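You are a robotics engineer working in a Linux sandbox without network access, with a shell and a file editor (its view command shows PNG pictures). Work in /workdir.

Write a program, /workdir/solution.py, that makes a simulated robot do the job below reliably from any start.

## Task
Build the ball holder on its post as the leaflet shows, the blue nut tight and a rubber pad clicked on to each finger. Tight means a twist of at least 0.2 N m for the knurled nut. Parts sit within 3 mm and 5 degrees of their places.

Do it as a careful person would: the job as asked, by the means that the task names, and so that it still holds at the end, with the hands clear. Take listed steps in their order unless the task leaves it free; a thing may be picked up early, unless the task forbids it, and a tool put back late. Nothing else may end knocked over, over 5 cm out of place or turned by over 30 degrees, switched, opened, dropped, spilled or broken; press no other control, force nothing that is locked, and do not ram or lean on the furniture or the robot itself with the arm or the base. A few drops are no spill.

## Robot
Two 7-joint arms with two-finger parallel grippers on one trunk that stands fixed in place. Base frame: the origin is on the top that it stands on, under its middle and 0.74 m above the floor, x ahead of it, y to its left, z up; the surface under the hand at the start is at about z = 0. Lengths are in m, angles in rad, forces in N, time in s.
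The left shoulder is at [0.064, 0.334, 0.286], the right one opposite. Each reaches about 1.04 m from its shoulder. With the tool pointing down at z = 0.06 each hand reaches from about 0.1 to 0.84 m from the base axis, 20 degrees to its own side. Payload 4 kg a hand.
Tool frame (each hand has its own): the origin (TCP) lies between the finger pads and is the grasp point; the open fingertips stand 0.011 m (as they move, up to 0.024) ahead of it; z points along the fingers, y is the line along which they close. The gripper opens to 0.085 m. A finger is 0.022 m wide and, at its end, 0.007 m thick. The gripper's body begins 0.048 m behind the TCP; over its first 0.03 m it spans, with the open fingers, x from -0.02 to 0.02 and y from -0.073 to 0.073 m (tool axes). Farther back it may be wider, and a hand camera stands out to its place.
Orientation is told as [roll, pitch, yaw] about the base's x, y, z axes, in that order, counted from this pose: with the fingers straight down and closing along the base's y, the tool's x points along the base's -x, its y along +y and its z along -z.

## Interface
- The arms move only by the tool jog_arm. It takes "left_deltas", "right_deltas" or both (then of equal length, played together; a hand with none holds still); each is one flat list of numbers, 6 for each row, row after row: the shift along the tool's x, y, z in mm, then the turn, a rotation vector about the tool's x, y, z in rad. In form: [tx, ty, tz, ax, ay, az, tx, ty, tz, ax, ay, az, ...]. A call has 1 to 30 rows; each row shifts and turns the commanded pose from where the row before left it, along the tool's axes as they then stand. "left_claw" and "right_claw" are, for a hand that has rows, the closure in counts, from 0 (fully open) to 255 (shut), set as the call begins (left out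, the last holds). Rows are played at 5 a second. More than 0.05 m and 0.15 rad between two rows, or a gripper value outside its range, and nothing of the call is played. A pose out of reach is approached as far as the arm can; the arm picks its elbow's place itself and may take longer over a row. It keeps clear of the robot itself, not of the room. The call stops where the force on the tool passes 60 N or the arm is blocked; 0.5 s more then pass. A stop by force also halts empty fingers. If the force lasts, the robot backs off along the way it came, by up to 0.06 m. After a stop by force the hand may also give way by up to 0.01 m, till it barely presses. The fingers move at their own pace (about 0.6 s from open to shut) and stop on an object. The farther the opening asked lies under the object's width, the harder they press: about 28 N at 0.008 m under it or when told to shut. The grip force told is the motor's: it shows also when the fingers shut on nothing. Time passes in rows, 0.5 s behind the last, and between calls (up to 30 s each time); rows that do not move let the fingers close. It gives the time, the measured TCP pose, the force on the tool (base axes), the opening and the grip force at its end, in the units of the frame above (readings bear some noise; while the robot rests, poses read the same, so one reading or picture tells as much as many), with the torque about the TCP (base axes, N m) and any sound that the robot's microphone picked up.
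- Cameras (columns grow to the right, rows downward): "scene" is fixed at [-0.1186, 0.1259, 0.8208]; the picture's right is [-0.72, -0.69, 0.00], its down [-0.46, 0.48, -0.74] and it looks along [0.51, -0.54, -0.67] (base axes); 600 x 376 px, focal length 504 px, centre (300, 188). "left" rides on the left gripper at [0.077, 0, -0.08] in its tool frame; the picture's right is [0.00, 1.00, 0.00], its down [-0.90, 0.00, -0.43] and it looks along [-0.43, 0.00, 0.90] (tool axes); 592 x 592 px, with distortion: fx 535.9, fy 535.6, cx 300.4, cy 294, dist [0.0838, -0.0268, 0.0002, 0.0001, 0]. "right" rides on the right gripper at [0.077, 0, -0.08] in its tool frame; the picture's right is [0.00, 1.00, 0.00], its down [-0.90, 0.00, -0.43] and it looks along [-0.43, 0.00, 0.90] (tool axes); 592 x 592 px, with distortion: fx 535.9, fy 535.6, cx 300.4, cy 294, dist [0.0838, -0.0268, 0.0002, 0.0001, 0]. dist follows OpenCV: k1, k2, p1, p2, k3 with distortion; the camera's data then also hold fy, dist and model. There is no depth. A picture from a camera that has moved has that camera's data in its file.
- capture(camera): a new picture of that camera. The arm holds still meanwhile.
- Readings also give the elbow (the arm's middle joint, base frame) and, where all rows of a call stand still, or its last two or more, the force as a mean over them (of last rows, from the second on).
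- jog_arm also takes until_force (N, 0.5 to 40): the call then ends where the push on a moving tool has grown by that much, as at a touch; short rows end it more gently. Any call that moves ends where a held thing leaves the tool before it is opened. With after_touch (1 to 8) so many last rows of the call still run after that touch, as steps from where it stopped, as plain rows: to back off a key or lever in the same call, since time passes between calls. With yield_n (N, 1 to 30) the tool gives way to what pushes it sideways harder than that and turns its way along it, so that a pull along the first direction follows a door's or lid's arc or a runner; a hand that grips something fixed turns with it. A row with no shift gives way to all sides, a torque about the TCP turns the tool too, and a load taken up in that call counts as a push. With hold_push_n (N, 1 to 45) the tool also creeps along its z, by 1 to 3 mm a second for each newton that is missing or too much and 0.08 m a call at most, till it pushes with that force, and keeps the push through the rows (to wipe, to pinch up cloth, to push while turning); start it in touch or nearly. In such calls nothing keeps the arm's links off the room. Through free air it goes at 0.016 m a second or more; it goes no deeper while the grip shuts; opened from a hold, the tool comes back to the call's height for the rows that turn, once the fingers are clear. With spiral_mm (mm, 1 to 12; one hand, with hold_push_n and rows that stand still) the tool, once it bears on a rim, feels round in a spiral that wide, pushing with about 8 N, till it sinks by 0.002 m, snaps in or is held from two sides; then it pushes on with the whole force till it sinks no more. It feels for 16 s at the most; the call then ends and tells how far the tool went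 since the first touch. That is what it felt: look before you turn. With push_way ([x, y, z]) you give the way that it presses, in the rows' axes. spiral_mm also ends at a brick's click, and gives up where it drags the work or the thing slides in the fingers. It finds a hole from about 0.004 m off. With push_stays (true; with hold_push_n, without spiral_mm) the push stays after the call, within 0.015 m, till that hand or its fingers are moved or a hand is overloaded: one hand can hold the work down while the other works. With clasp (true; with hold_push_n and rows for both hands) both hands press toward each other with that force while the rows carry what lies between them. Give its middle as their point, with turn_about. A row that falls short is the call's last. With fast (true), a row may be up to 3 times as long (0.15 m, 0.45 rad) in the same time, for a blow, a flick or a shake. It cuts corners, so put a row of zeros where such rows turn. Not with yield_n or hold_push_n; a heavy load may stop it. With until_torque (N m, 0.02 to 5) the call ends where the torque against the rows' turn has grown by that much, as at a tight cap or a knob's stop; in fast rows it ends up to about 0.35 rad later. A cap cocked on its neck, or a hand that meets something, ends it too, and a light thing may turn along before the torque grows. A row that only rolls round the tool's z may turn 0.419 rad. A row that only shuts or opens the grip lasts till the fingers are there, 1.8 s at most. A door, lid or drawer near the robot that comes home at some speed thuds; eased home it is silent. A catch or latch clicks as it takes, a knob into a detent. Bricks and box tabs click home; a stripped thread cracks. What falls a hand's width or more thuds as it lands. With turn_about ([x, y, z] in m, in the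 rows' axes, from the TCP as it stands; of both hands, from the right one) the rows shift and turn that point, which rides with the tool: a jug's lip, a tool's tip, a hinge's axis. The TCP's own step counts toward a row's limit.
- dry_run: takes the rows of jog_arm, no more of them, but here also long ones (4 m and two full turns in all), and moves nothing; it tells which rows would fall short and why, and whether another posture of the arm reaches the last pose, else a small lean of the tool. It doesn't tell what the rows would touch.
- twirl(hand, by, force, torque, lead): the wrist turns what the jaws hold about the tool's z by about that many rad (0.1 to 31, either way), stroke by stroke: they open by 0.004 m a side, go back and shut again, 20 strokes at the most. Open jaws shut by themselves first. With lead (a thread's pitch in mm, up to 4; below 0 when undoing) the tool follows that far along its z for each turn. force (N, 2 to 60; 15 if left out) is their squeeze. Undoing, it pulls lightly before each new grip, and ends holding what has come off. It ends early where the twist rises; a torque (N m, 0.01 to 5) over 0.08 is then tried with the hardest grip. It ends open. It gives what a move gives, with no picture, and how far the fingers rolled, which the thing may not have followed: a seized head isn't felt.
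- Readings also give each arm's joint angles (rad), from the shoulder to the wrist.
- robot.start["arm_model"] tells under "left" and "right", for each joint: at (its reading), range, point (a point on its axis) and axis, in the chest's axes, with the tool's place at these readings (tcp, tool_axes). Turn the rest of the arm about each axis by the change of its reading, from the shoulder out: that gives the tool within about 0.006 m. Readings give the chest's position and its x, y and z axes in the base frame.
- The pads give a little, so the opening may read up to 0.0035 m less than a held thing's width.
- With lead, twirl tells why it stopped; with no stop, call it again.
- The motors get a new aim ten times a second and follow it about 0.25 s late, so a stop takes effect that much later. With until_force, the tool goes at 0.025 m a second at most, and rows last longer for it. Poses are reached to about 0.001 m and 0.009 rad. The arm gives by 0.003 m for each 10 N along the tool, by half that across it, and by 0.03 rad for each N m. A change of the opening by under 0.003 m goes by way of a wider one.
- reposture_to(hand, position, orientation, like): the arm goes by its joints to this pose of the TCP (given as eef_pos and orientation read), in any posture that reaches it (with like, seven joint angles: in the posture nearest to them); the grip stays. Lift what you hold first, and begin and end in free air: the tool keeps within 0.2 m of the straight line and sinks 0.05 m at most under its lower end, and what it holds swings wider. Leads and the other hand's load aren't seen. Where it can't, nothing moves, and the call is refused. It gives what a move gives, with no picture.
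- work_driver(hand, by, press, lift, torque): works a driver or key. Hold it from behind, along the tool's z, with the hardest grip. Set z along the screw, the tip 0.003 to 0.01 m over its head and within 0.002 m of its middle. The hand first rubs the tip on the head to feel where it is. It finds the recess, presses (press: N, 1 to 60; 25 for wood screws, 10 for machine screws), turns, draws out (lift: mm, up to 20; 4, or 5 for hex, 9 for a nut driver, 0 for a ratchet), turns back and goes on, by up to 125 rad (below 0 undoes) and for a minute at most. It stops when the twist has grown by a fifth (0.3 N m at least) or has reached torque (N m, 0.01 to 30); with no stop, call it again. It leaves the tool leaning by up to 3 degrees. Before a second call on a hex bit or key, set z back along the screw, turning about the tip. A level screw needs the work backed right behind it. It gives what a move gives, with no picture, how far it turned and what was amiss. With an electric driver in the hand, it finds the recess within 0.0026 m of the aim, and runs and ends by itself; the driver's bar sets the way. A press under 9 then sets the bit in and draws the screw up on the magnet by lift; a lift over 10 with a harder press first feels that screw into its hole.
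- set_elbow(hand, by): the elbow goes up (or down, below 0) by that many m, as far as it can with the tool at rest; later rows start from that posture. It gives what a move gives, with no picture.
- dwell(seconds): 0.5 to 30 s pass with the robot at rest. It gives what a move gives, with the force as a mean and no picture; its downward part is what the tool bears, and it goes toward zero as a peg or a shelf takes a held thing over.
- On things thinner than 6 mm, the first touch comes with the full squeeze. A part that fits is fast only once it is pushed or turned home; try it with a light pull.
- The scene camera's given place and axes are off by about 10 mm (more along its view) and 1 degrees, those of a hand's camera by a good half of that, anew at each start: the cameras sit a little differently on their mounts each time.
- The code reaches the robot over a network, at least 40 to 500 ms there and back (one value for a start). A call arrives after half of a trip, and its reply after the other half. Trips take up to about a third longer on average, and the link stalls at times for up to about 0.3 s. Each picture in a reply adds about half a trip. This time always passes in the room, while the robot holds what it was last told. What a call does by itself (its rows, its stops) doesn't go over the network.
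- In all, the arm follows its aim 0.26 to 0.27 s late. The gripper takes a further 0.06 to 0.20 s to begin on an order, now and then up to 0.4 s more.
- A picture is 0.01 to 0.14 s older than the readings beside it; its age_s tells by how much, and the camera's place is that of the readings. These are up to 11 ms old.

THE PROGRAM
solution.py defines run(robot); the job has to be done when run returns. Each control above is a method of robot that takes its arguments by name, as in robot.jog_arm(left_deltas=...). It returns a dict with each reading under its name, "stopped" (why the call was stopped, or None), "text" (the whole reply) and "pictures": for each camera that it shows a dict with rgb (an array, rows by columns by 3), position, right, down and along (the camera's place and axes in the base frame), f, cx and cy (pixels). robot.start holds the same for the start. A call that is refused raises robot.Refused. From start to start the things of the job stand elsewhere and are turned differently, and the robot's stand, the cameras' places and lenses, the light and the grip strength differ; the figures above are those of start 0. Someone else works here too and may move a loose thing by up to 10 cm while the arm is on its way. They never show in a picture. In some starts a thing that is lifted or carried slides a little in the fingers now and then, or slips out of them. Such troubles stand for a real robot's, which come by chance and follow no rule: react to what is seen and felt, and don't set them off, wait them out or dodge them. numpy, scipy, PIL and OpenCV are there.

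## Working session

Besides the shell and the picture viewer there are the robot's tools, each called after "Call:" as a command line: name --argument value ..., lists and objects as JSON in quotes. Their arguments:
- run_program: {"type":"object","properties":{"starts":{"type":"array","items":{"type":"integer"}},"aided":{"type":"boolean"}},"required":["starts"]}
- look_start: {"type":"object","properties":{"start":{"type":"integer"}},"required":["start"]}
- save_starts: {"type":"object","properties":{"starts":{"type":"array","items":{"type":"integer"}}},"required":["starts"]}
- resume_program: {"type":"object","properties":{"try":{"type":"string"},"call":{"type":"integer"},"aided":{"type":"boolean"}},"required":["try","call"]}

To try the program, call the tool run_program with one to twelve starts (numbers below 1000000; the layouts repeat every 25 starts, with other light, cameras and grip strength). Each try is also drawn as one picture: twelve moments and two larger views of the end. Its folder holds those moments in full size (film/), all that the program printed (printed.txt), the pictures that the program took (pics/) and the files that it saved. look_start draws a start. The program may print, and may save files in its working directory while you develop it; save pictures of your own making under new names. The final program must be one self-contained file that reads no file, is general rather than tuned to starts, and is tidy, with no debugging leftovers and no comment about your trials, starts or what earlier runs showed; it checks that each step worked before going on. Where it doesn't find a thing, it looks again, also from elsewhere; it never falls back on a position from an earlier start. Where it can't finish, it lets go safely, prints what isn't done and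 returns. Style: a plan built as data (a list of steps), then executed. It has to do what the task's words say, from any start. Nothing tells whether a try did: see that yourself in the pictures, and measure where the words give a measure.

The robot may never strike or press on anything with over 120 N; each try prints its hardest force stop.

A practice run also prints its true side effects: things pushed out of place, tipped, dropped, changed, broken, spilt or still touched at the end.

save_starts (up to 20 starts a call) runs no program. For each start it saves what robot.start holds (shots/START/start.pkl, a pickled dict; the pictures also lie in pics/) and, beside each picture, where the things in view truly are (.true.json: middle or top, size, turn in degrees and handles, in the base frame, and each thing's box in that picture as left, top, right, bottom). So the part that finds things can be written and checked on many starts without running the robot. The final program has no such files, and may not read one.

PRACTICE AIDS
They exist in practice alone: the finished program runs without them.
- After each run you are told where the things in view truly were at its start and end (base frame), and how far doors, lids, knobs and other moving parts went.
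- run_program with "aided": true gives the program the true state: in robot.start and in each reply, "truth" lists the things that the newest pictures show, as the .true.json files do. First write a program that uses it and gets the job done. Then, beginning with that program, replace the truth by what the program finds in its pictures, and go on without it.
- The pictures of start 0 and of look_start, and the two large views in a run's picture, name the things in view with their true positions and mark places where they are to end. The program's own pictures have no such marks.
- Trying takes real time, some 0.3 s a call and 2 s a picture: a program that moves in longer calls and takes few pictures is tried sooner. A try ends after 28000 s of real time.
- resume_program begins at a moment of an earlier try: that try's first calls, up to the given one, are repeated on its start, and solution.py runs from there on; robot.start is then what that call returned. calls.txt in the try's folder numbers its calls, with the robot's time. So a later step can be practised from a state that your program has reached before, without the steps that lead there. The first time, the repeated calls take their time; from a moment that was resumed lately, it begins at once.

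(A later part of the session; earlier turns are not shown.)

```bash
cd /workdir/src; wc -l *; cat a_geometry.py b_arm.py c_parts.py
```

```text
  142 a_geometry.py
  104 b_arm.py
  181 c_parts.py
  209 d_vision.py
  249 e_hand.py
  262 f_cell.py
  292 g_handling.py
  209 h_steps.py
   61 z_plan.py
 1709 total
"""Builds the ball holder on its post, as its leaflet shows.

The hand cameras are calibrated on the post's plate and every part is found by
fitting its outline to the pictures. A holder finger lies on its side, so it is
first stood up in a finger stand and then taken again by its heel. PLAN, at the
end of the file, lists the steps; each one checks its own result.

Lengths are in mm, angles in rad, and poses are 4 x 4 matrices.
"""
import heapq
from collections import Counter, namedtuple
from contextlib import suppress
from functools import lru_cache, partial
from itertools import chain, islice

import cv2
import numpy as np
from scipy.ndimage import gaussian_filter1d
from scipy.optimize import least_squares
from scipy.spatial.distance import cdist
from scipy.spatial.transform import Rotation

PI = np.pi
DEG = PI / 180


class Setback(Exception):
    """Something did not go as planned; the step may be tried again."""


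# ---------------------------------------------------------------- geometry

def shift(x, y, z):
    x, y, z = np.broadcast_arrays(x, y, z)
    pose = np.tile(np.eye(4), x.shape + (1, 1))
    pose[..., 0, 3], pose[..., 1, 3], pose[..., 2, 3] = x, y, z
    return pose


def turn(axis, angle):
    i, j = (axis + 1) % 3, (axis + 2) % 3
    pose = np.tile(np.eye(4), np.shape(angle) + (1, 1))
    pose[..., i, i] = pose[..., j, j] = np.cos(angle)
    pose[..., j, i], pose[..., i, j] = np.sin(angle), -np.sin(angle)
    return pose


def rx(angle):
    return turn(0, angle)


def ry(angle):
    return turn(1, angle)


def rz(angle):
    return turn(2, angle)


def nudge(step):
    """The pose for a shift and a rotation vector."""
    pose = shift(*step[:3])
    pose[:3, :3] = Rotation.from_rotvec(step[3:6]).as_matrix()
    return pose


def step_of(pose):
    return np.r_[pose[:3, 3], Rotation.from_matrix(pose[:3, :3]).as_rotvec()]


def inv(pose):
    return np.linalg.inv(pose)


def carry(pose, points):
    """Points given in a frame, in the frame that its pose is given in."""
    return np.asarray(points, float) @ pose[..., :3, :3].swapaxes(-1, -2) + pose[..., None, :3, 3]


def at(pose):
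    return pose[..., :3, 3]


def norm(vectors):
    return np.linalg.norm(vectors, axis=-1)


def apart(a, b):
    return norm(at(a) - at(b))


def yaw_of(pose):
    return np.arctan2(pose[1, 0], pose[0, 0])


def tilt_of(pose):
    return np.arccos(np.clip(pose[2, 2], -1, 1))


def wrapped(angle):
    return (angle + PI) % (2 * PI) - PI


def levelled(pose, z):
    return shift(*at(pose)[:2], z) @ rz(yaw_of(pose))


def raised(pose, height):
    return shift(0, 0, height) @ pose


def backed(pose, length):
    return pose @ shift(0, 0, -length)


def grid(*axes):
    return [a.ravel() for a in np.meshgrid(*axes, indexing="ij")]


def angles(count):
    return np.arange(count) * 2 * PI / count


def ring(radius, z, count=36, phase=0.0):
    a = phase + angles(count)
    return np.c_[radius * np.cos(a), radius * np.sin(a), np.full(count, z)]


def lathe(*profile):
    return np.vstack([ring(radius, z) for radius, z in profile])


def rect(x0, x1, y0, y1, z):
    return np.array([[x0, y0, z], [x1, y0, z], [x1, y1, z], [x0, y1, z]], float)


def block(x0, x1, y0, y1, z0, z1):
    return np.vstack([rect(x0, x1, y0, y1, z0), rect(x0, x1, y0, y1, z1)])


DOWN = ry(PI)


# ---------------------------------------------------------------- the arms

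# The first joint is kept from swinging the arm behind the camera pole.
JOINT_LOW = np.array([-3.05, -2.19, -3.05, 0.25, -3.05, -2.04, -3.05])
JOINT_HIGH = np.array([1.65, 2.19, 3.05, 2.56, 3.05, 2.04, 3.05])
ARM_TWISTS = np.array([0, -0.35, 0.35, -0.7, 0.7, -1.05, 1.05])
WRIST_TO_TCP = 309.4
FULL_OPENING = 85.0
BODY_BALLS = np.array(
    [[0, 0, -80, 32], [80, 0, -97, 23], [55, 0, -115, 24], [52, 22, -165, 30], [52, -22, -165, 30]]
    + [[*point, 16] for point in ring(38, -99, 8)] + [[0, 0, z, 54] for z in range(-135, -311, -35)], float)


def tip_reach(opening):
    """How far the fingertips stand ahead of the TCP at an opening."""
    return np.sqrt(57.15 ** 2 - (opening / 2 - 5.1) ** 2) - 32.5


def jaw_balls(opening):
    """Balls (x, y, z, radius) that fill the gripper's two fingers."""
    y, tip = opening / 2, tip_reach(opening)
    balls = [(x, y + out, tip - 1, 1) for x in (-10, 0, 10) for out in (1, 6)]
    balls += [(x, y + 3.7, tip - back, 3.7) for x in (-7.5, 7.5) for back in (5, 12, 19, 27)]
    balls += [(x, y + out, tip - back, r) for x in (-5, 5) for out, back, r in ((10, 35, 9), (18, 49, 13))]
    balls += [(0, y / 2 + 34, -52, 17), (0, 53, -73, 16), (0, y / 2 + 4, -52, 19)]
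    balls = np.array(balls, float)
    return np.vstack([balls, balls * [1, -1, 1, 1]])


def jaw_blocks(opening):
    """Blocks that cover what the fingers hide from the hand's camera."""
    y, tip = opening / 2, tip_reach(opening)
    blocks = np.array([block(-11, 11, y + 0.3, y + 7, tip - 38, tip - 0.5),
                       block(-14, 14, y + 4, y + 14, tip - 60, tip - 18),
                       block(-18, 18, y + 4, 70, tip - 75, tip - 40)])
    return np.vstack([blocks, blocks * [1, -1, 1]])


def carry_balls(pose, balls):
    centres = carry(pose, balls[:, :3])
    return np.concatenate([centres, np.broadcast_to(balls[:, 3:], centres.shape[:-1] + (1,))], -1)


class Arm:
    """Kinematics of one arm; the left one is the mirror image of the right one."""

    def __init__(self, side):
        self.sign = 1 if side == "right" else -1
        self.shoulder = np.array([60, -330 * self.sign, 285.5])
        self.upper = np.array([0, -11.8 * self.sign, 420.9])
        self.fore = np.array([0, 13.1 * self.sign, 314.3])

    def frames(self, q):
        """The frames at the elbow, the wrist and the TCP."""
        s, q = self.sign, np.moveaxis(q, -1, 0)
        elbow = shift(*self.shoulder) @ rz(s * q[0]) @ ry(q[1]) @ shift(*self.upper)
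        wrist = elbow @ rz(-s * q[2]) @ ry(q[3]) @ shift(*self.fore)
        return elbow, wrist, wrist @ rz(-s * q[4]) @ ry(q[5]) @ rz(PI - s * q[6]) @ shift(0, 0, WRIST_TO_TCP)

    def tool(self, q):
        return self.frames(q)[2]

    def link_balls(self, q):
        """Balls along the upper arm (6) and the forearm (5)."""
        elbow, wrist, _ = (at(frame)[..., None, :] for frame in self.frames(q))
        upper = self.shoulder + (elbow - self.shoulder) * np.linspace(1 / 6, 1, 6)[:, None]
        fore = elbow + (wrist - elbow) * np.linspace(0.17, 0.83, 5)[:, None]
        centres = np.concatenate([upper, fore], -2)
        return np.concatenate([centres, np.full(centres.shape[:-1] + (1,), 58.0)], -1)

    def solve(self, poses, twists=ARM_TWISTS):
        """Joint angles for each pose, upper arm twist and wrist flip; NaN where there are none."""
        s, poses = self.sign, poses[..., None, :, :]
        reach = at(backed(poses, WRIST_TO_TCP)) - self.shoulder
        (_, a, upper), (_, b, fore) = self.upper, self.fore
        along, across = upper * fore, -a * fore * np.sin(s * twists)
        need = (norm(reach) ** 2 - a * a - b * b - upper ** 2 - fore ** 2) / 2 - a * b * np.cos(twists)
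        with np.errstate(invalid="ignore"):
            bend = np.arctan2(across, along) + np.arccos(need / np.hypot(along, across))
            twist = np.broadcast_to(twists, bend.shape)
            limb = at(shift(*self.upper) @ rz(-s * twist) @ ry(bend) @ shift(*self.fore))
            out = np.sqrt(limb[..., 0] ** 2 + limb[..., 2] ** 2 - reach[..., 2] ** 2)
        lean = np.arctan2(out, reach[..., 2]) - np.arctan2(limb[..., 0], limb[..., 2])
        swing = np.arctan2(reach[..., 1], reach[..., 0]) - np.arctan2(limb[..., 1], out)
        rest = (rz(swing) @ ry(lean) @ rz(-s * twist) @ ry(bend)).swapaxes(-1, -2) @ poses
        postures = []
        for flip in (1, -1):
            roll = np.arctan2(flip * rest[..., 1, 2], flip * rest[..., 0, 2])
            pitch = flip * np.arccos(np.clip(rest[..., 2, 2], -1, 1))
            spin = np.arctan2(flip * rest[..., 2, 1], -flip * rest[..., 2, 0])
            postures.append(np.stack([s * swing, lean, twist, bend, -s * roll, pitch, s * (PI - spin)], -1))
        return wrapped(np.concatenate(postures, -2))


def slack(q):
    """How far the joints are from the nearest end of their ranges."""
    return np.nan_to_num(np.minimum(q - JOINT_LOW, JOINT_HIGH - q).min(-1), nan=-1)


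def effort(q0, q1):
    change = np.abs(q1 - q0)
    return change.max(-1) + 0.15 * change.sum(-1)



# ---------------------------------------------------------------- the parts

# A piece is a convex body, the rim of a face or the rim of a hole. Its cue is the
# mix of red, green and blue that rises outward across its edge.
BODY, FACE, HOLE = range(3)
Piece = namedtuple("Piece", "points cue role", defaults=(BODY,))
# A solid is a box or an upright drum in its own frame, to be kept clear of.
Solid = namedtuple("Solid", "pose half radius")
# Tones are the ranges of green, blue and brightness, counted from the mat's.
Kind = namedtuple("Kind", "name pieces solids tones height rests")

DARK, BRIGHT, GREY = (0.33, 0.33, 0.33), (-0.7, 0.3, -0.6), (-1.5, 3, -1.5)
ORANGE, BLUE = (-1, 0, 1), (0, 1, -1)


def slab(x0, x1, y0, y1, z0, z1, frame=np.eye(4)):
    middle = shift((x0 + x1) / 2, (y0 + y1) / 2, (z0 + z1) / 2)
    return Solid(frame @ middle, np.array([x1 - x0, y1 - y0, z1 - z0]) / 2, 0)


def drum(radius, z0, z1, frame=np.eye(4)):
    return Solid(frame @ shift(0, 0, (z0 + z1) / 2), np.array([0, 0, (z1 - z0) / 2]), radius)


def hole(points):
    return Piece(points, DARK, HOLE)


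COLLAR_TOP, HEX_TOP, STUD_TOP = 34.0, 58.0, 90.0
POST = Kind(
    "post",
    [Piece(np.vstack([block(-49.5, 49.5, -49.5, 49.5, 0, 8), block(-50, 50, -50, 50, 0.5, 7.5)]), GREY),
     Piece(lathe((16, 8), (16, COLLAR_TOP)), None), Piece(lathe((8, COLLAR_TOP), (8, HEX_TOP)), None),
     Piece(lathe((4.2, HEX_TOP), (4.2, STUD_TOP)), None)],
    [slab(-50, 50, -50, 50, 0, 12), drum(16, 0, COLLAR_TOP), drum(7.5, 0, HEX_TOP), drum(4, 0, STUD_TOP)],
    [(-0.5, -0.07), (0.02, 0.6), (-1.8, 0.3)], 8, rz(np.arange(-2, 3) * 0.15))

HUB_HEIGHT = 26.0
SOCKETS = rz(angles(6)) @ shift(20.5, 0, HUB_HEIGHT)
HUB = Kind(
    "hub",
    [Piece(lathe((28, 0), (29, 1), (29, 25), (28, HUB_HEIGHT)), GREY), hole(ring(7.75, HUB_HEIGHT, 6, PI / 6))]
    + [hole(carry(socket, rect(-4.88, 4.88, -5.38, 5.38, 0))) for socket in SOCKETS],
    [drum(29, 0, HUB_HEIGHT)],
    [(-0.4, -0.06), (-0.3, 0.25), (-0.7, 0.35)], 20, rz(angles(24)[:4]))

STAND_HEIGHT = 22.0
STAND_HOLES = shift(-20, np.array([-46, 0, 46]), STAND_HEIGHT)
STAND = Kind(
    "finger stand",
    [Piece(block(-35, 35, -68, 68, 0, STAND_HEIGHT), GREY)]
    + [hole(carry(place, rect(-5.2, 5.2, -5.8, 5.8, 0))) for place in STAND_HOLES],
    [slab(-35, 35, -68, 68, 0, STAND_HEIGHT)],
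    [(-0.4, -0.06), (-0.45, 0.15), (0.1, 2)], 18, rz(angles(36)))

# A holder finger's origin is where its tenon meets its heel, with x toward its knob.
TENON_LENGTH, HEEL_HEIGHT = 19.1, 6.85
PEG, PEG_LENGTH = shift(60, 0, 45.1), 9.05
SPINDLE = shift(12, 0, 4.6) @ ry(56.6 * DEG)
SPINDLE_PROFILE = list(zip((3.3, 4.8, 5.45, 6.5, 7.95, 9.15, 9.95, 10.37, 10.2, 9.68, 8.55, 7.55, 7),
                           (0, 6, 12, 18, 23, 28, 32, 36, 40, 44, 48, 52, 56)))
BELLY, TENON = SPINDLE @ shift(0, 0, 37), shift(0, 0, -9)
BELLY_RADIUS, BELLY_WIDTH = 10.6, 20.6
# Until the disc clamps it, a finger leans outward in its socket.
SAG = shift(0.2, 0, 0.4) @ ry(1.8 * DEG)
FINGER = Kind(
    "holder finger",
    [Piece(points, DARK) for points in (
        np.vstack([block(-4.68, 4.68, -5.2, 5.2, 1.9 - TENON_LENGTH, HEEL_HEIGHT),
                   rect(-3.05, 3.05, -3.5, 3.5, -TENON_LENGTH)]),
        block(0, 14.7, -4.8, 4.8, 0, HEEL_HEIGHT),
        carry(PEG, lathe((4.95, -17.75), (8.36, -12.7), (8.36, -0.5), (7.85, 0))),
        carry(PEG, lathe((3.9, 0), (3.9, PEG_LENGTH - 1.5), (2.8, PEG_LENGTH))),
        carry(SPINDLE, lathe(*SPINDLE_PROFILE[:3])), carry(SPINDLE, lathe(*SPINDLE_PROFILE[2:4])),
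        carry(SPINDLE, lathe(*SPINDLE_PROFILE[3:])))],
    [slab(-4.6, 4.6, -5.1, 5.1, -TENON_LENGTH, HEEL_HEIGHT), slab(0, 14.7, -4.8, 4.8, 0, HEEL_HEIGHT),
     drum(5.5, 4, 16, SPINDLE), drum(10, 20, 52, SPINDLE), drum(8.3, -16, 0, PEG), drum(3.9, 0, PEG_LENGTH, PEG)],
    [(-0.5, -0.04), (-0.4, 0.2), (-4, -0.6)], 10,
    (rz(angles(24))[:, None] @ shift(0, 0, 10) @ ry(PI / 2) @ rz(angles(6) + PI / 2) @ shift(0, 0, -26)
     @ inv(SPINDLE)).reshape(-1, 4, 4))

DISC_HEIGHT, DISC_SEAT = 8.0, 67.7
DISC = Kind(
    "clamp disc",
    [Piece(lathe((23, 0), (23, DISC_HEIGHT)), None), Piece(ring(23, DISC_HEIGHT), BRIGHT, FACE),
     hole(ring(5.2, DISC_HEIGHT))],
    [drum(23, 0, DISC_HEIGHT)],
    [(-0.4, -0.05), (-0.35, 0.2), (-0.4, 1)], 7, rz(np.zeros(1)))

NUT_HEIGHT, NUT_SEAT = 15.0, DISC_SEAT + DISC_HEIGHT
NUT = Kind(
    "knurled nut",
    [Piece(lathe((13.6, 6), (13.6, NUT_HEIGHT)), BLUE), Piece(lathe((7, 0), (7, 6)), BLUE),
     hole(ring(4.35, NUT_HEIGHT))],
    [drum(13.5, 0, NUT_HEIGHT)],
    [(-0.9, -0.1), (0.35, 3), (-1.6, 1)], 12, rz(np.zeros(1)))

PAD_HEIGHT = 17.4
PAD = Kind(
    "rubber pad",
    [Piece(lathe((9.7, 0), (10.4, 1), (10.4, 11), (10, 13), (8.95, 15), (6.3, 16.5), (3, PAD_HEIGHT)), ORANGE)],
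    [drum(10.5, 0, PAD_HEIGHT)],
    [(-0.35, 0.3), (-4, -0.6), (-1.6, 1)], 10, rz(np.zeros(1)))

# The leaflet leans back from its foot, which lies along its y axis.
LEAFLET_FACE = ry(36 * DEG)
LEAFLET = Kind(
    "leaflet", [Piece(carry(LEAFLET_FACE, block(0, 3, -210, 210, 0, 328)), GREY)],
    [slab(0, 60, -212, 212, 0, 330, LEAFLET_FACE), slab(60, 200, -212, 212, 0, 80)], STAND.tones, 0, None)

# The workplace around the post: back wall, side wall, bins and the next station.
SURROUNDINGS = [slab(450, 600, -900, 1400, 0, 1200), slab(-500, 600, -800, -585, 0, 1200),
                slab(207, 450, 250, 700, 0, 130), slab(-300, 450, 450, 1000, 0, 90), slab(270, 450, 600, 1100, 0, 280)]
ANY_LEAFLET = slab(215, 450, -290, 290, 0, 270)
BENCH_TOP = slab(-2000, 2000, -2000, 2000, -100, 0)
CAMERA_POLE = [drum(78, 0, 135), drum(30, 0, 1000)]
ARM_COLUMN = [drum(50, 0, 200), drum(68, 200, 350)]


class Thing:
    """A part, where it was last seen, and whether it has been built in."""

    def __init__(self, kind, pose, is_fitted=False):
        self.kind, self.pose, self.is_fitted = kind, pose, is_fitted
        self.seen_from = np.inf

    @property
    def middle(self):
        return at(self.pose @ (BELLY if self.kind is FINGER else shift(0, 0, self.kind.height / 2)))

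    @property
    def solids(self):
        return placed(self.kind.solids, self.pose)


def points_of(kind):
    return np.vstack([piece.points for piece in kind.pieces])


def grounded(kind, pose):
    """The pose lifted or lowered till the part touches the bench."""
    return raised(pose, -carry(pose, points_of(kind))[:, 2].min())


def balls_of(kind):
    """Small balls spread over a part, to test it against solids."""
    points = np.vstack([piece.points[::1 if len(piece.points) < 20 else 5] for piece in kind.pieces])
    return np.c_[points, np.zeros(len(points))]


def placed(solids, pose):
    return [solid._replace(pose=pose @ solid.pose) for solid in solids]


HORIZON = 40.0


def clearance(balls, solids):
    """For each set of balls, its distance from the solids, up to HORIZON."""
    flat = balls.reshape(-1, 4)
    centres, radii = flat[:, :3], flat[:, 3]
    under = centres[:, 2] - radii
    least = np.full(len(flat), HORIZON)
    low, high = (centres - radii[:, None]).min(0) - HORIZON, (centres + radii[:, None]).max(0) + HORIZON
    for pose, half, radius in solids:
        extent = np.abs(pose[:3, :3]) @ (half + [radius, radius, 0])
        if (at(pose) + extent < low).any() or (at(pose) - extent > high).any():
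            continue
        near = np.flatnonzero(under < pose[2, 3] + extent[2] + HORIZON)
        x, y, z = (np.abs((centres[near] - at(pose)) @ pose[:3, :3]) - half).T
        side = np.hypot(np.maximum(x, 0), np.maximum(y, 0)) + np.minimum(np.maximum(x, y), 0) - radius
        gap = np.hypot(np.maximum(side, 0), np.maximum(z, 0)) + np.minimum(np.maximum(side, z), 0)
        least[near] = np.minimum(least[near], gap - radii[near])
    return least.reshape(balls.shape[:-1]).min(-1)


def ball_clearance(balls, others):
    gaps = cdist(balls.reshape(-1, 4)[:, :3], others[:, :3]) - others[:, 3]
    return (gaps.min(1).reshape(balls.shape[:-1]) - balls[..., 3]).min(-1)
```

```bash
cd /workdir/src; cat d_vision.py
```

```text
# ---------------------------------------------------------------- pictures

TONE_MIX = np.array([[-0.5, 1, -0.5], [-1, 0, 1], [1 / 3, 1 / 3, 1 / 3]], np.float32)
MAT_GREEN = 0.135
FLAT = (5, 5, 0, 0, 0, 0.2)

# Support is the share of the outline in view that lies on an edge; seen is the share in view.
Match = namedtuple("Match", "pose support seen")


def told_pose(picture):
    pose = shift(*(1000 * np.asarray(picture["position"])))
    pose[:3, :3] = Rotation.from_matrix(np.array([picture[k] for k in ("right", "down", "along")]).T).as_matrix()
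    return pose


def sample(image, pixels):
    pixels = pixels.astype(np.float32)
    return cv2.remap(image, pixels[..., 0], pixels[..., 1], cv2.INTER_LINEAR, borderMode=cv2.BORDER_CONSTANT)


def paint(image, pixels, value):
    hull = cv2.convexHull(np.round(np.clip(pixels, -2000, 2000) * 8).astype(np.int32))
    cv2.fillConvexPoly(image, hull, float(value), shift=3)


class View:
    """One picture, the pose of its camera and the bodies that move with that camera."""

    def __init__(self, picture, pose, jaws=(), mat=None):
        self.pose, self.jaws = pose, jaws
        self.rgb = picture["rgb"].astype(np.float32)
        self.focal = np.array([picture["f"], picture.get("fy", picture["f"])])
        self.centre = np.array([picture["cx"], picture["cy"]])
        self.lens = picture.get("dist", np.zeros(5))
        tone = np.log(cv2.GaussianBlur(self.rgb, (0, 0), 0.7) + 4) @ TONE_MIX.T
        lit = tone[::4, ::4][tone[::4, ::4, 2] > 3.5]
        green = np.percentile(lit[:, 0], 90) if mat is None else mat[0]
        on_mat = lit[np.abs(lit[:, 0] - green) < 0.04]
        self.mat = np.median(on_mat, 0) if mat is None or len(on_mat) > 500 else mat
        self.tone = tone - self.mat
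        self.rgb[..., 1] *= np.exp(MAT_GREEN - self.mat[0])

    def pixels(self, points):
        """Where points in the camera's frame show; far outside for those that do not."""
        k1, k2, p1, p2, k3 = self.lens
        x, y = np.moveaxis(points[..., :2] / np.maximum(points[..., 2:], 1), -1, 0)
        r2 = np.minimum(x * x + y * y, 1)
        scale = 1 + r2 * (k1 + r2 * (k2 + r2 * k3) + 2 * (p1 * y + p2 * x) / np.maximum(r2, 1e-9))
        return np.stack([x * scale + p2 * r2, y * scale + p1 * r2], -1) * self.focal + self.centre

    def project(self, points):
        return self.pixels(carry(inv(self.pose), points))

    def holds(self, pixels, border=4):
        return ((pixels > border) & (pixels < np.array(self.rgb.shape[1::-1]) - 1 - border)).all(-1)

    def skyline(self, things=()):
        """For each pixel, the greatest height of the known bodies that show there."""
        bodies = [carry(t.pose, piece.points) for t in things for piece in t.kind.pieces if piece.role == BODY]
        image = np.full(self.rgb.shape[:2], -99, np.float32)
        for points in sorted(bodies, key=lambda p: p[:, 2].max()):
            if carry(inv(self.pose), points)[:, 2].min() > 5:
                paint(image, self.project(points), points[:, 2].max())
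        for points in self.jaws:
            paint(image, self.project(points), 999)
        return cv2.dilate(image, np.ones((5, 5), np.uint8))

    def likeness(self, kind):
        """1 where a pixel has the colour of that kind, else -1."""
        low, high = np.array(kind.tones, float).T
        return cv2.inRange(self.tone, low, high).astype(np.float32) / 127.5 - 1


def outline(view, kind, seen_as):
    """Points of a part's outline, their normals in the picture, and the pieces they lie on."""
    bodies = np.zeros(view.rgb.shape[:2], np.uint8)
    loops = []
    for number, piece in enumerate(kind.pieces):
        pixels = view.pixels(carry(seen_as, piece.points))
        order = cv2.convexHull(pixels.astype(np.float32), returnPoints=False).ravel()
        order = np.r_[order, order[0]]
        if piece.role == BODY:
            paint(bodies, pixels, 1)
        if piece.cue:
            sides = np.diff(pixels[order], axis=0)
            loops.append((number, piece.points[order], sides, np.r_[0, np.cumsum(norm(sides) + 1e-9)]))
    spacing = max(2.0, sum(loop[3][-1] for loop in loops) / 330)
    points, normals, pieces = [], [], []
    for number, corners, sides, run in loops:
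        stations = np.arange(spacing / 2, run[-1], spacing)
        side = sides[np.searchsorted(run, stations) - 1]
        points.append(np.stack([np.interp(stations, run, c) for c in corners.T], 1))
        normals.append(np.c_[side[:, 1], -side[:, 0]] / norm(side)[:, None])
        pieces.append(np.full(len(stations), number))
    points, normals, pieces = (np.concatenate(a) for a in (points, normals, pieces))
    beside = view.pixels(carry(seen_as, points)) + 2 * normals
    keep = np.array([piece.role != BODY for piece in kind.pieces])[pieces] | (sample(bodies, beside[None])[0] == 0)
    return points[keep], normals[keep], pieces[keep]


def find_edges(view, pixels, normals, cues, is_hole, reach):
    """How far along each normal the edge lies, and whether there is one."""
    steps = np.arange(-reach - 2.5, reach + 2.6, 0.5)
    lines = pixels[:, None] + steps[:, None] * normals[:, None]
    aside = (normals[:, ::-1] * [1, -1])[:, None]

    colours = sum(sample(view.rgb, lines + k * aside) for k in (-1, 0, 1)) / 3
    strength, contrast = gaussian_filter1d(([np.log(colours + 6), colours] * cues[:, None]).sum(-1), 1.6, order=1) * 2
    strength[:, :5] = strength[:, -5:] = 0
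    best = (strength * np.exp(-0.5 * (steps / reach) ** 2)).argmax(1)
    peaks = (strength >= np.roll(strength, 1, 1)) & (strength > np.roll(strength, -1, 1))
    peaks &= strength > 0.35 * strength.max(1, keepdims=True)
    best = np.clip(np.where(is_hole, len(steps) - 1 - peaks[:, ::-1].argmax(1), best), 4, len(steps) - 5)
    rows = np.arange(len(pixels))
    found = strength[rows, best] > 0.025
    for _ in range(3):
        best = best + contrast[rows[:, None], best[:, None] + [-1, 0, 1]].argmax(1) - 1
    before, peak, after = contrast[rows[:, None], best[:, None] + [-1, 0, 1]].T
    found &= (peak >= before) & (peak >= after)
    return steps[best] + 0.25 * (before - after) / np.minimum(before - 2 * peak + after, -1e-6), found


def fit_outlines(sights, spread, reaches):
    """The numbers, expected within spread of 0, that lay each sight's outline on its edges.

    A sight is a view, its skyline, a kind, and a function from the numbers to
    the part's pose in the camera's frame.
    """
    probes = np.diag(np.asarray(spread, float))[np.flatnonzero(spread)]
    numbers, support, seen = np.zeros(len(probes)), 0.0, 0.0
    for reach in reaches:
        misses, slopes, total, in_view = [], [], 0, 0
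        for view, skyline, kind, place in sights:
            poses = np.array([place((numbers + 0.01 * d) @ probes) for d in np.eye(len(probes) + 1)[:, 1:]])
            points, normals, pieces = outline(view, kind, poses[0])
            pixels = view.pixels(carry(poses, points))
            heights = carry(view.pose @ poses[0], points)[:, 2]
            shown = view.holds(pixels[0], 6) & (sample(skyline, pixels[:1])[0] < heights + 1.5)
            total, in_view = total + len(points), in_view + shown.sum()
            if shown.any():
                pixels, normals, owners = pixels[:, shown], normals[shown], [kind.pieces[n] for n in pieces[shown]]
                offsets, found = find_edges(view, pixels[0], normals, np.array([p.cue for p in owners]),
                                            np.array([p.role == HOLE for p in owners]), reach)
                misses.append(offsets[found])
                slopes.append(((pixels[1:] - pixels[0]) * normals).sum(2).T[found] / 0.01)
        if sum(map(len, misses)) < 8:
            return numbers @ probes, 0.0, in_view / max(total, 1)
        misses, slopes, step = np.concatenate(misses), np.concatenate(slopes), np.zeros(len(probes))
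        for softness in np.linspace(1, 0.25, 7) * reach:
            weighted = slopes.T / (1 + ((misses - slopes @ step) / softness) ** 2) * min(1, 6 / reach ** 2)
            step = np.linalg.solve(weighted @ slopes + np.eye(len(probes)), weighted @ misses - numbers)
        numbers = numbers + step
        support, seen = (np.abs(misses - slopes @ step) < 1.2).sum() / in_view, in_view / total
    return numbers @ probes, support, seen


def match(view, skyline, kind, pose, spread, frame=None, slop=3.0):
    """Fit a part from a pose that is within slop of the true one; spread is given in frame."""
    frame = shift(*Thing(kind, pose).middle) if frame is None else frame
    to_camera, in_frame = inv(view.pose) @ frame, inv(frame) @ pose
    reach = max(4.0, slop * view.focal[0] / apart(view.pose, frame))
    reaches = np.round(np.r_[reach, np.geomspace(reach, 2.5, 4), 2.5] * 2) / 2
    step, support, seen = fit_outlines([(view, skyline, kind, lambda s: to_camera @ nudge(s) @ in_frame)],
                                       spread, reaches)
    return Match(frame @ nudge(step) @ in_frame, support, seen)


@lru_cache(None)
def templates(name, cell):
    """For each rest pose of a kind, its shape from above: positive inside, negative around."""
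    kind = KINDS[name]
    size = int(norm(carry(kind.rests, points_of(kind))[..., :2]).max() / cell) + 6
    shapes = []
    for rest in kind.rests:
        inside = np.zeros((2 * size + 1, 2 * size + 1), np.float32)
        for piece in sorted(kind.pieces, key=lambda p: p.role):
            paint(inside, carry(rest, piece.points)[:, :2] / cell + size, 0.001 if piece.role == HOLE else 1)
        gap = cv2.distanceTransform((inside == 0).astype(np.uint8), cv2.DIST_L2, 3)
        around = ((gap > 1.5) & (gap < 4.5)).astype(np.float32)
        shapes.append((inside / inside.sum() - around / around.sum()) / 2)
    return shapes


def spot(view, skyline, kind, centre, span, least=0.45):
    """Places near centre that look like that kind: for each, the likeliest poses, best first."""
    cell = np.ptp(points_of(kind)[:, 0]).clip(45, 100) / 25
    axis = np.arange(-span, span, cell)
    x, y = np.meshgrid(centre[0] + axis, centre[1] + axis)
    pixels = view.project(np.dstack([x, y, np.full(x.shape, kind.height)]))
    chart = sample(view.likeness(kind) * (skyline < kind.height + 1), pixels)
    if (chart > 0).sum() < 20:
        return []
    scores = np.array([cv2.filter2D(chart, -1, shape, borderType=cv2.BORDER_CONSTANT)
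                       for shape in templates(kind.name, cell)])
    best, x, y, scores = scores.max(0).ravel(), x.ravel(), y.ravel(), scores.reshape(len(scores), -1)
    radius, places = np.ptp(points_of(kind)[:, 0]) * 0.45, []
    while best.max() > least and len(places) < 10:
        near = np.flatnonzero((np.hypot(x - x[best.argmax()], y - y[best.argmax()]) < radius) & (best > 0))
        peaks = near[scores[:, near].argmax(1)]
        ranked = np.argsort(-scores[np.arange(len(scores)), peaks])[:6]
        places.append([shift(x[peaks[n]], y[peaks[n]], 0) @ kind.rests[n] for n in ranked])
        best[near] = 0
    return places


KINDS = {kind.name: kind for kind in (POST, HUB, STAND, FINGER, DISC, NUT, PAD)}
```

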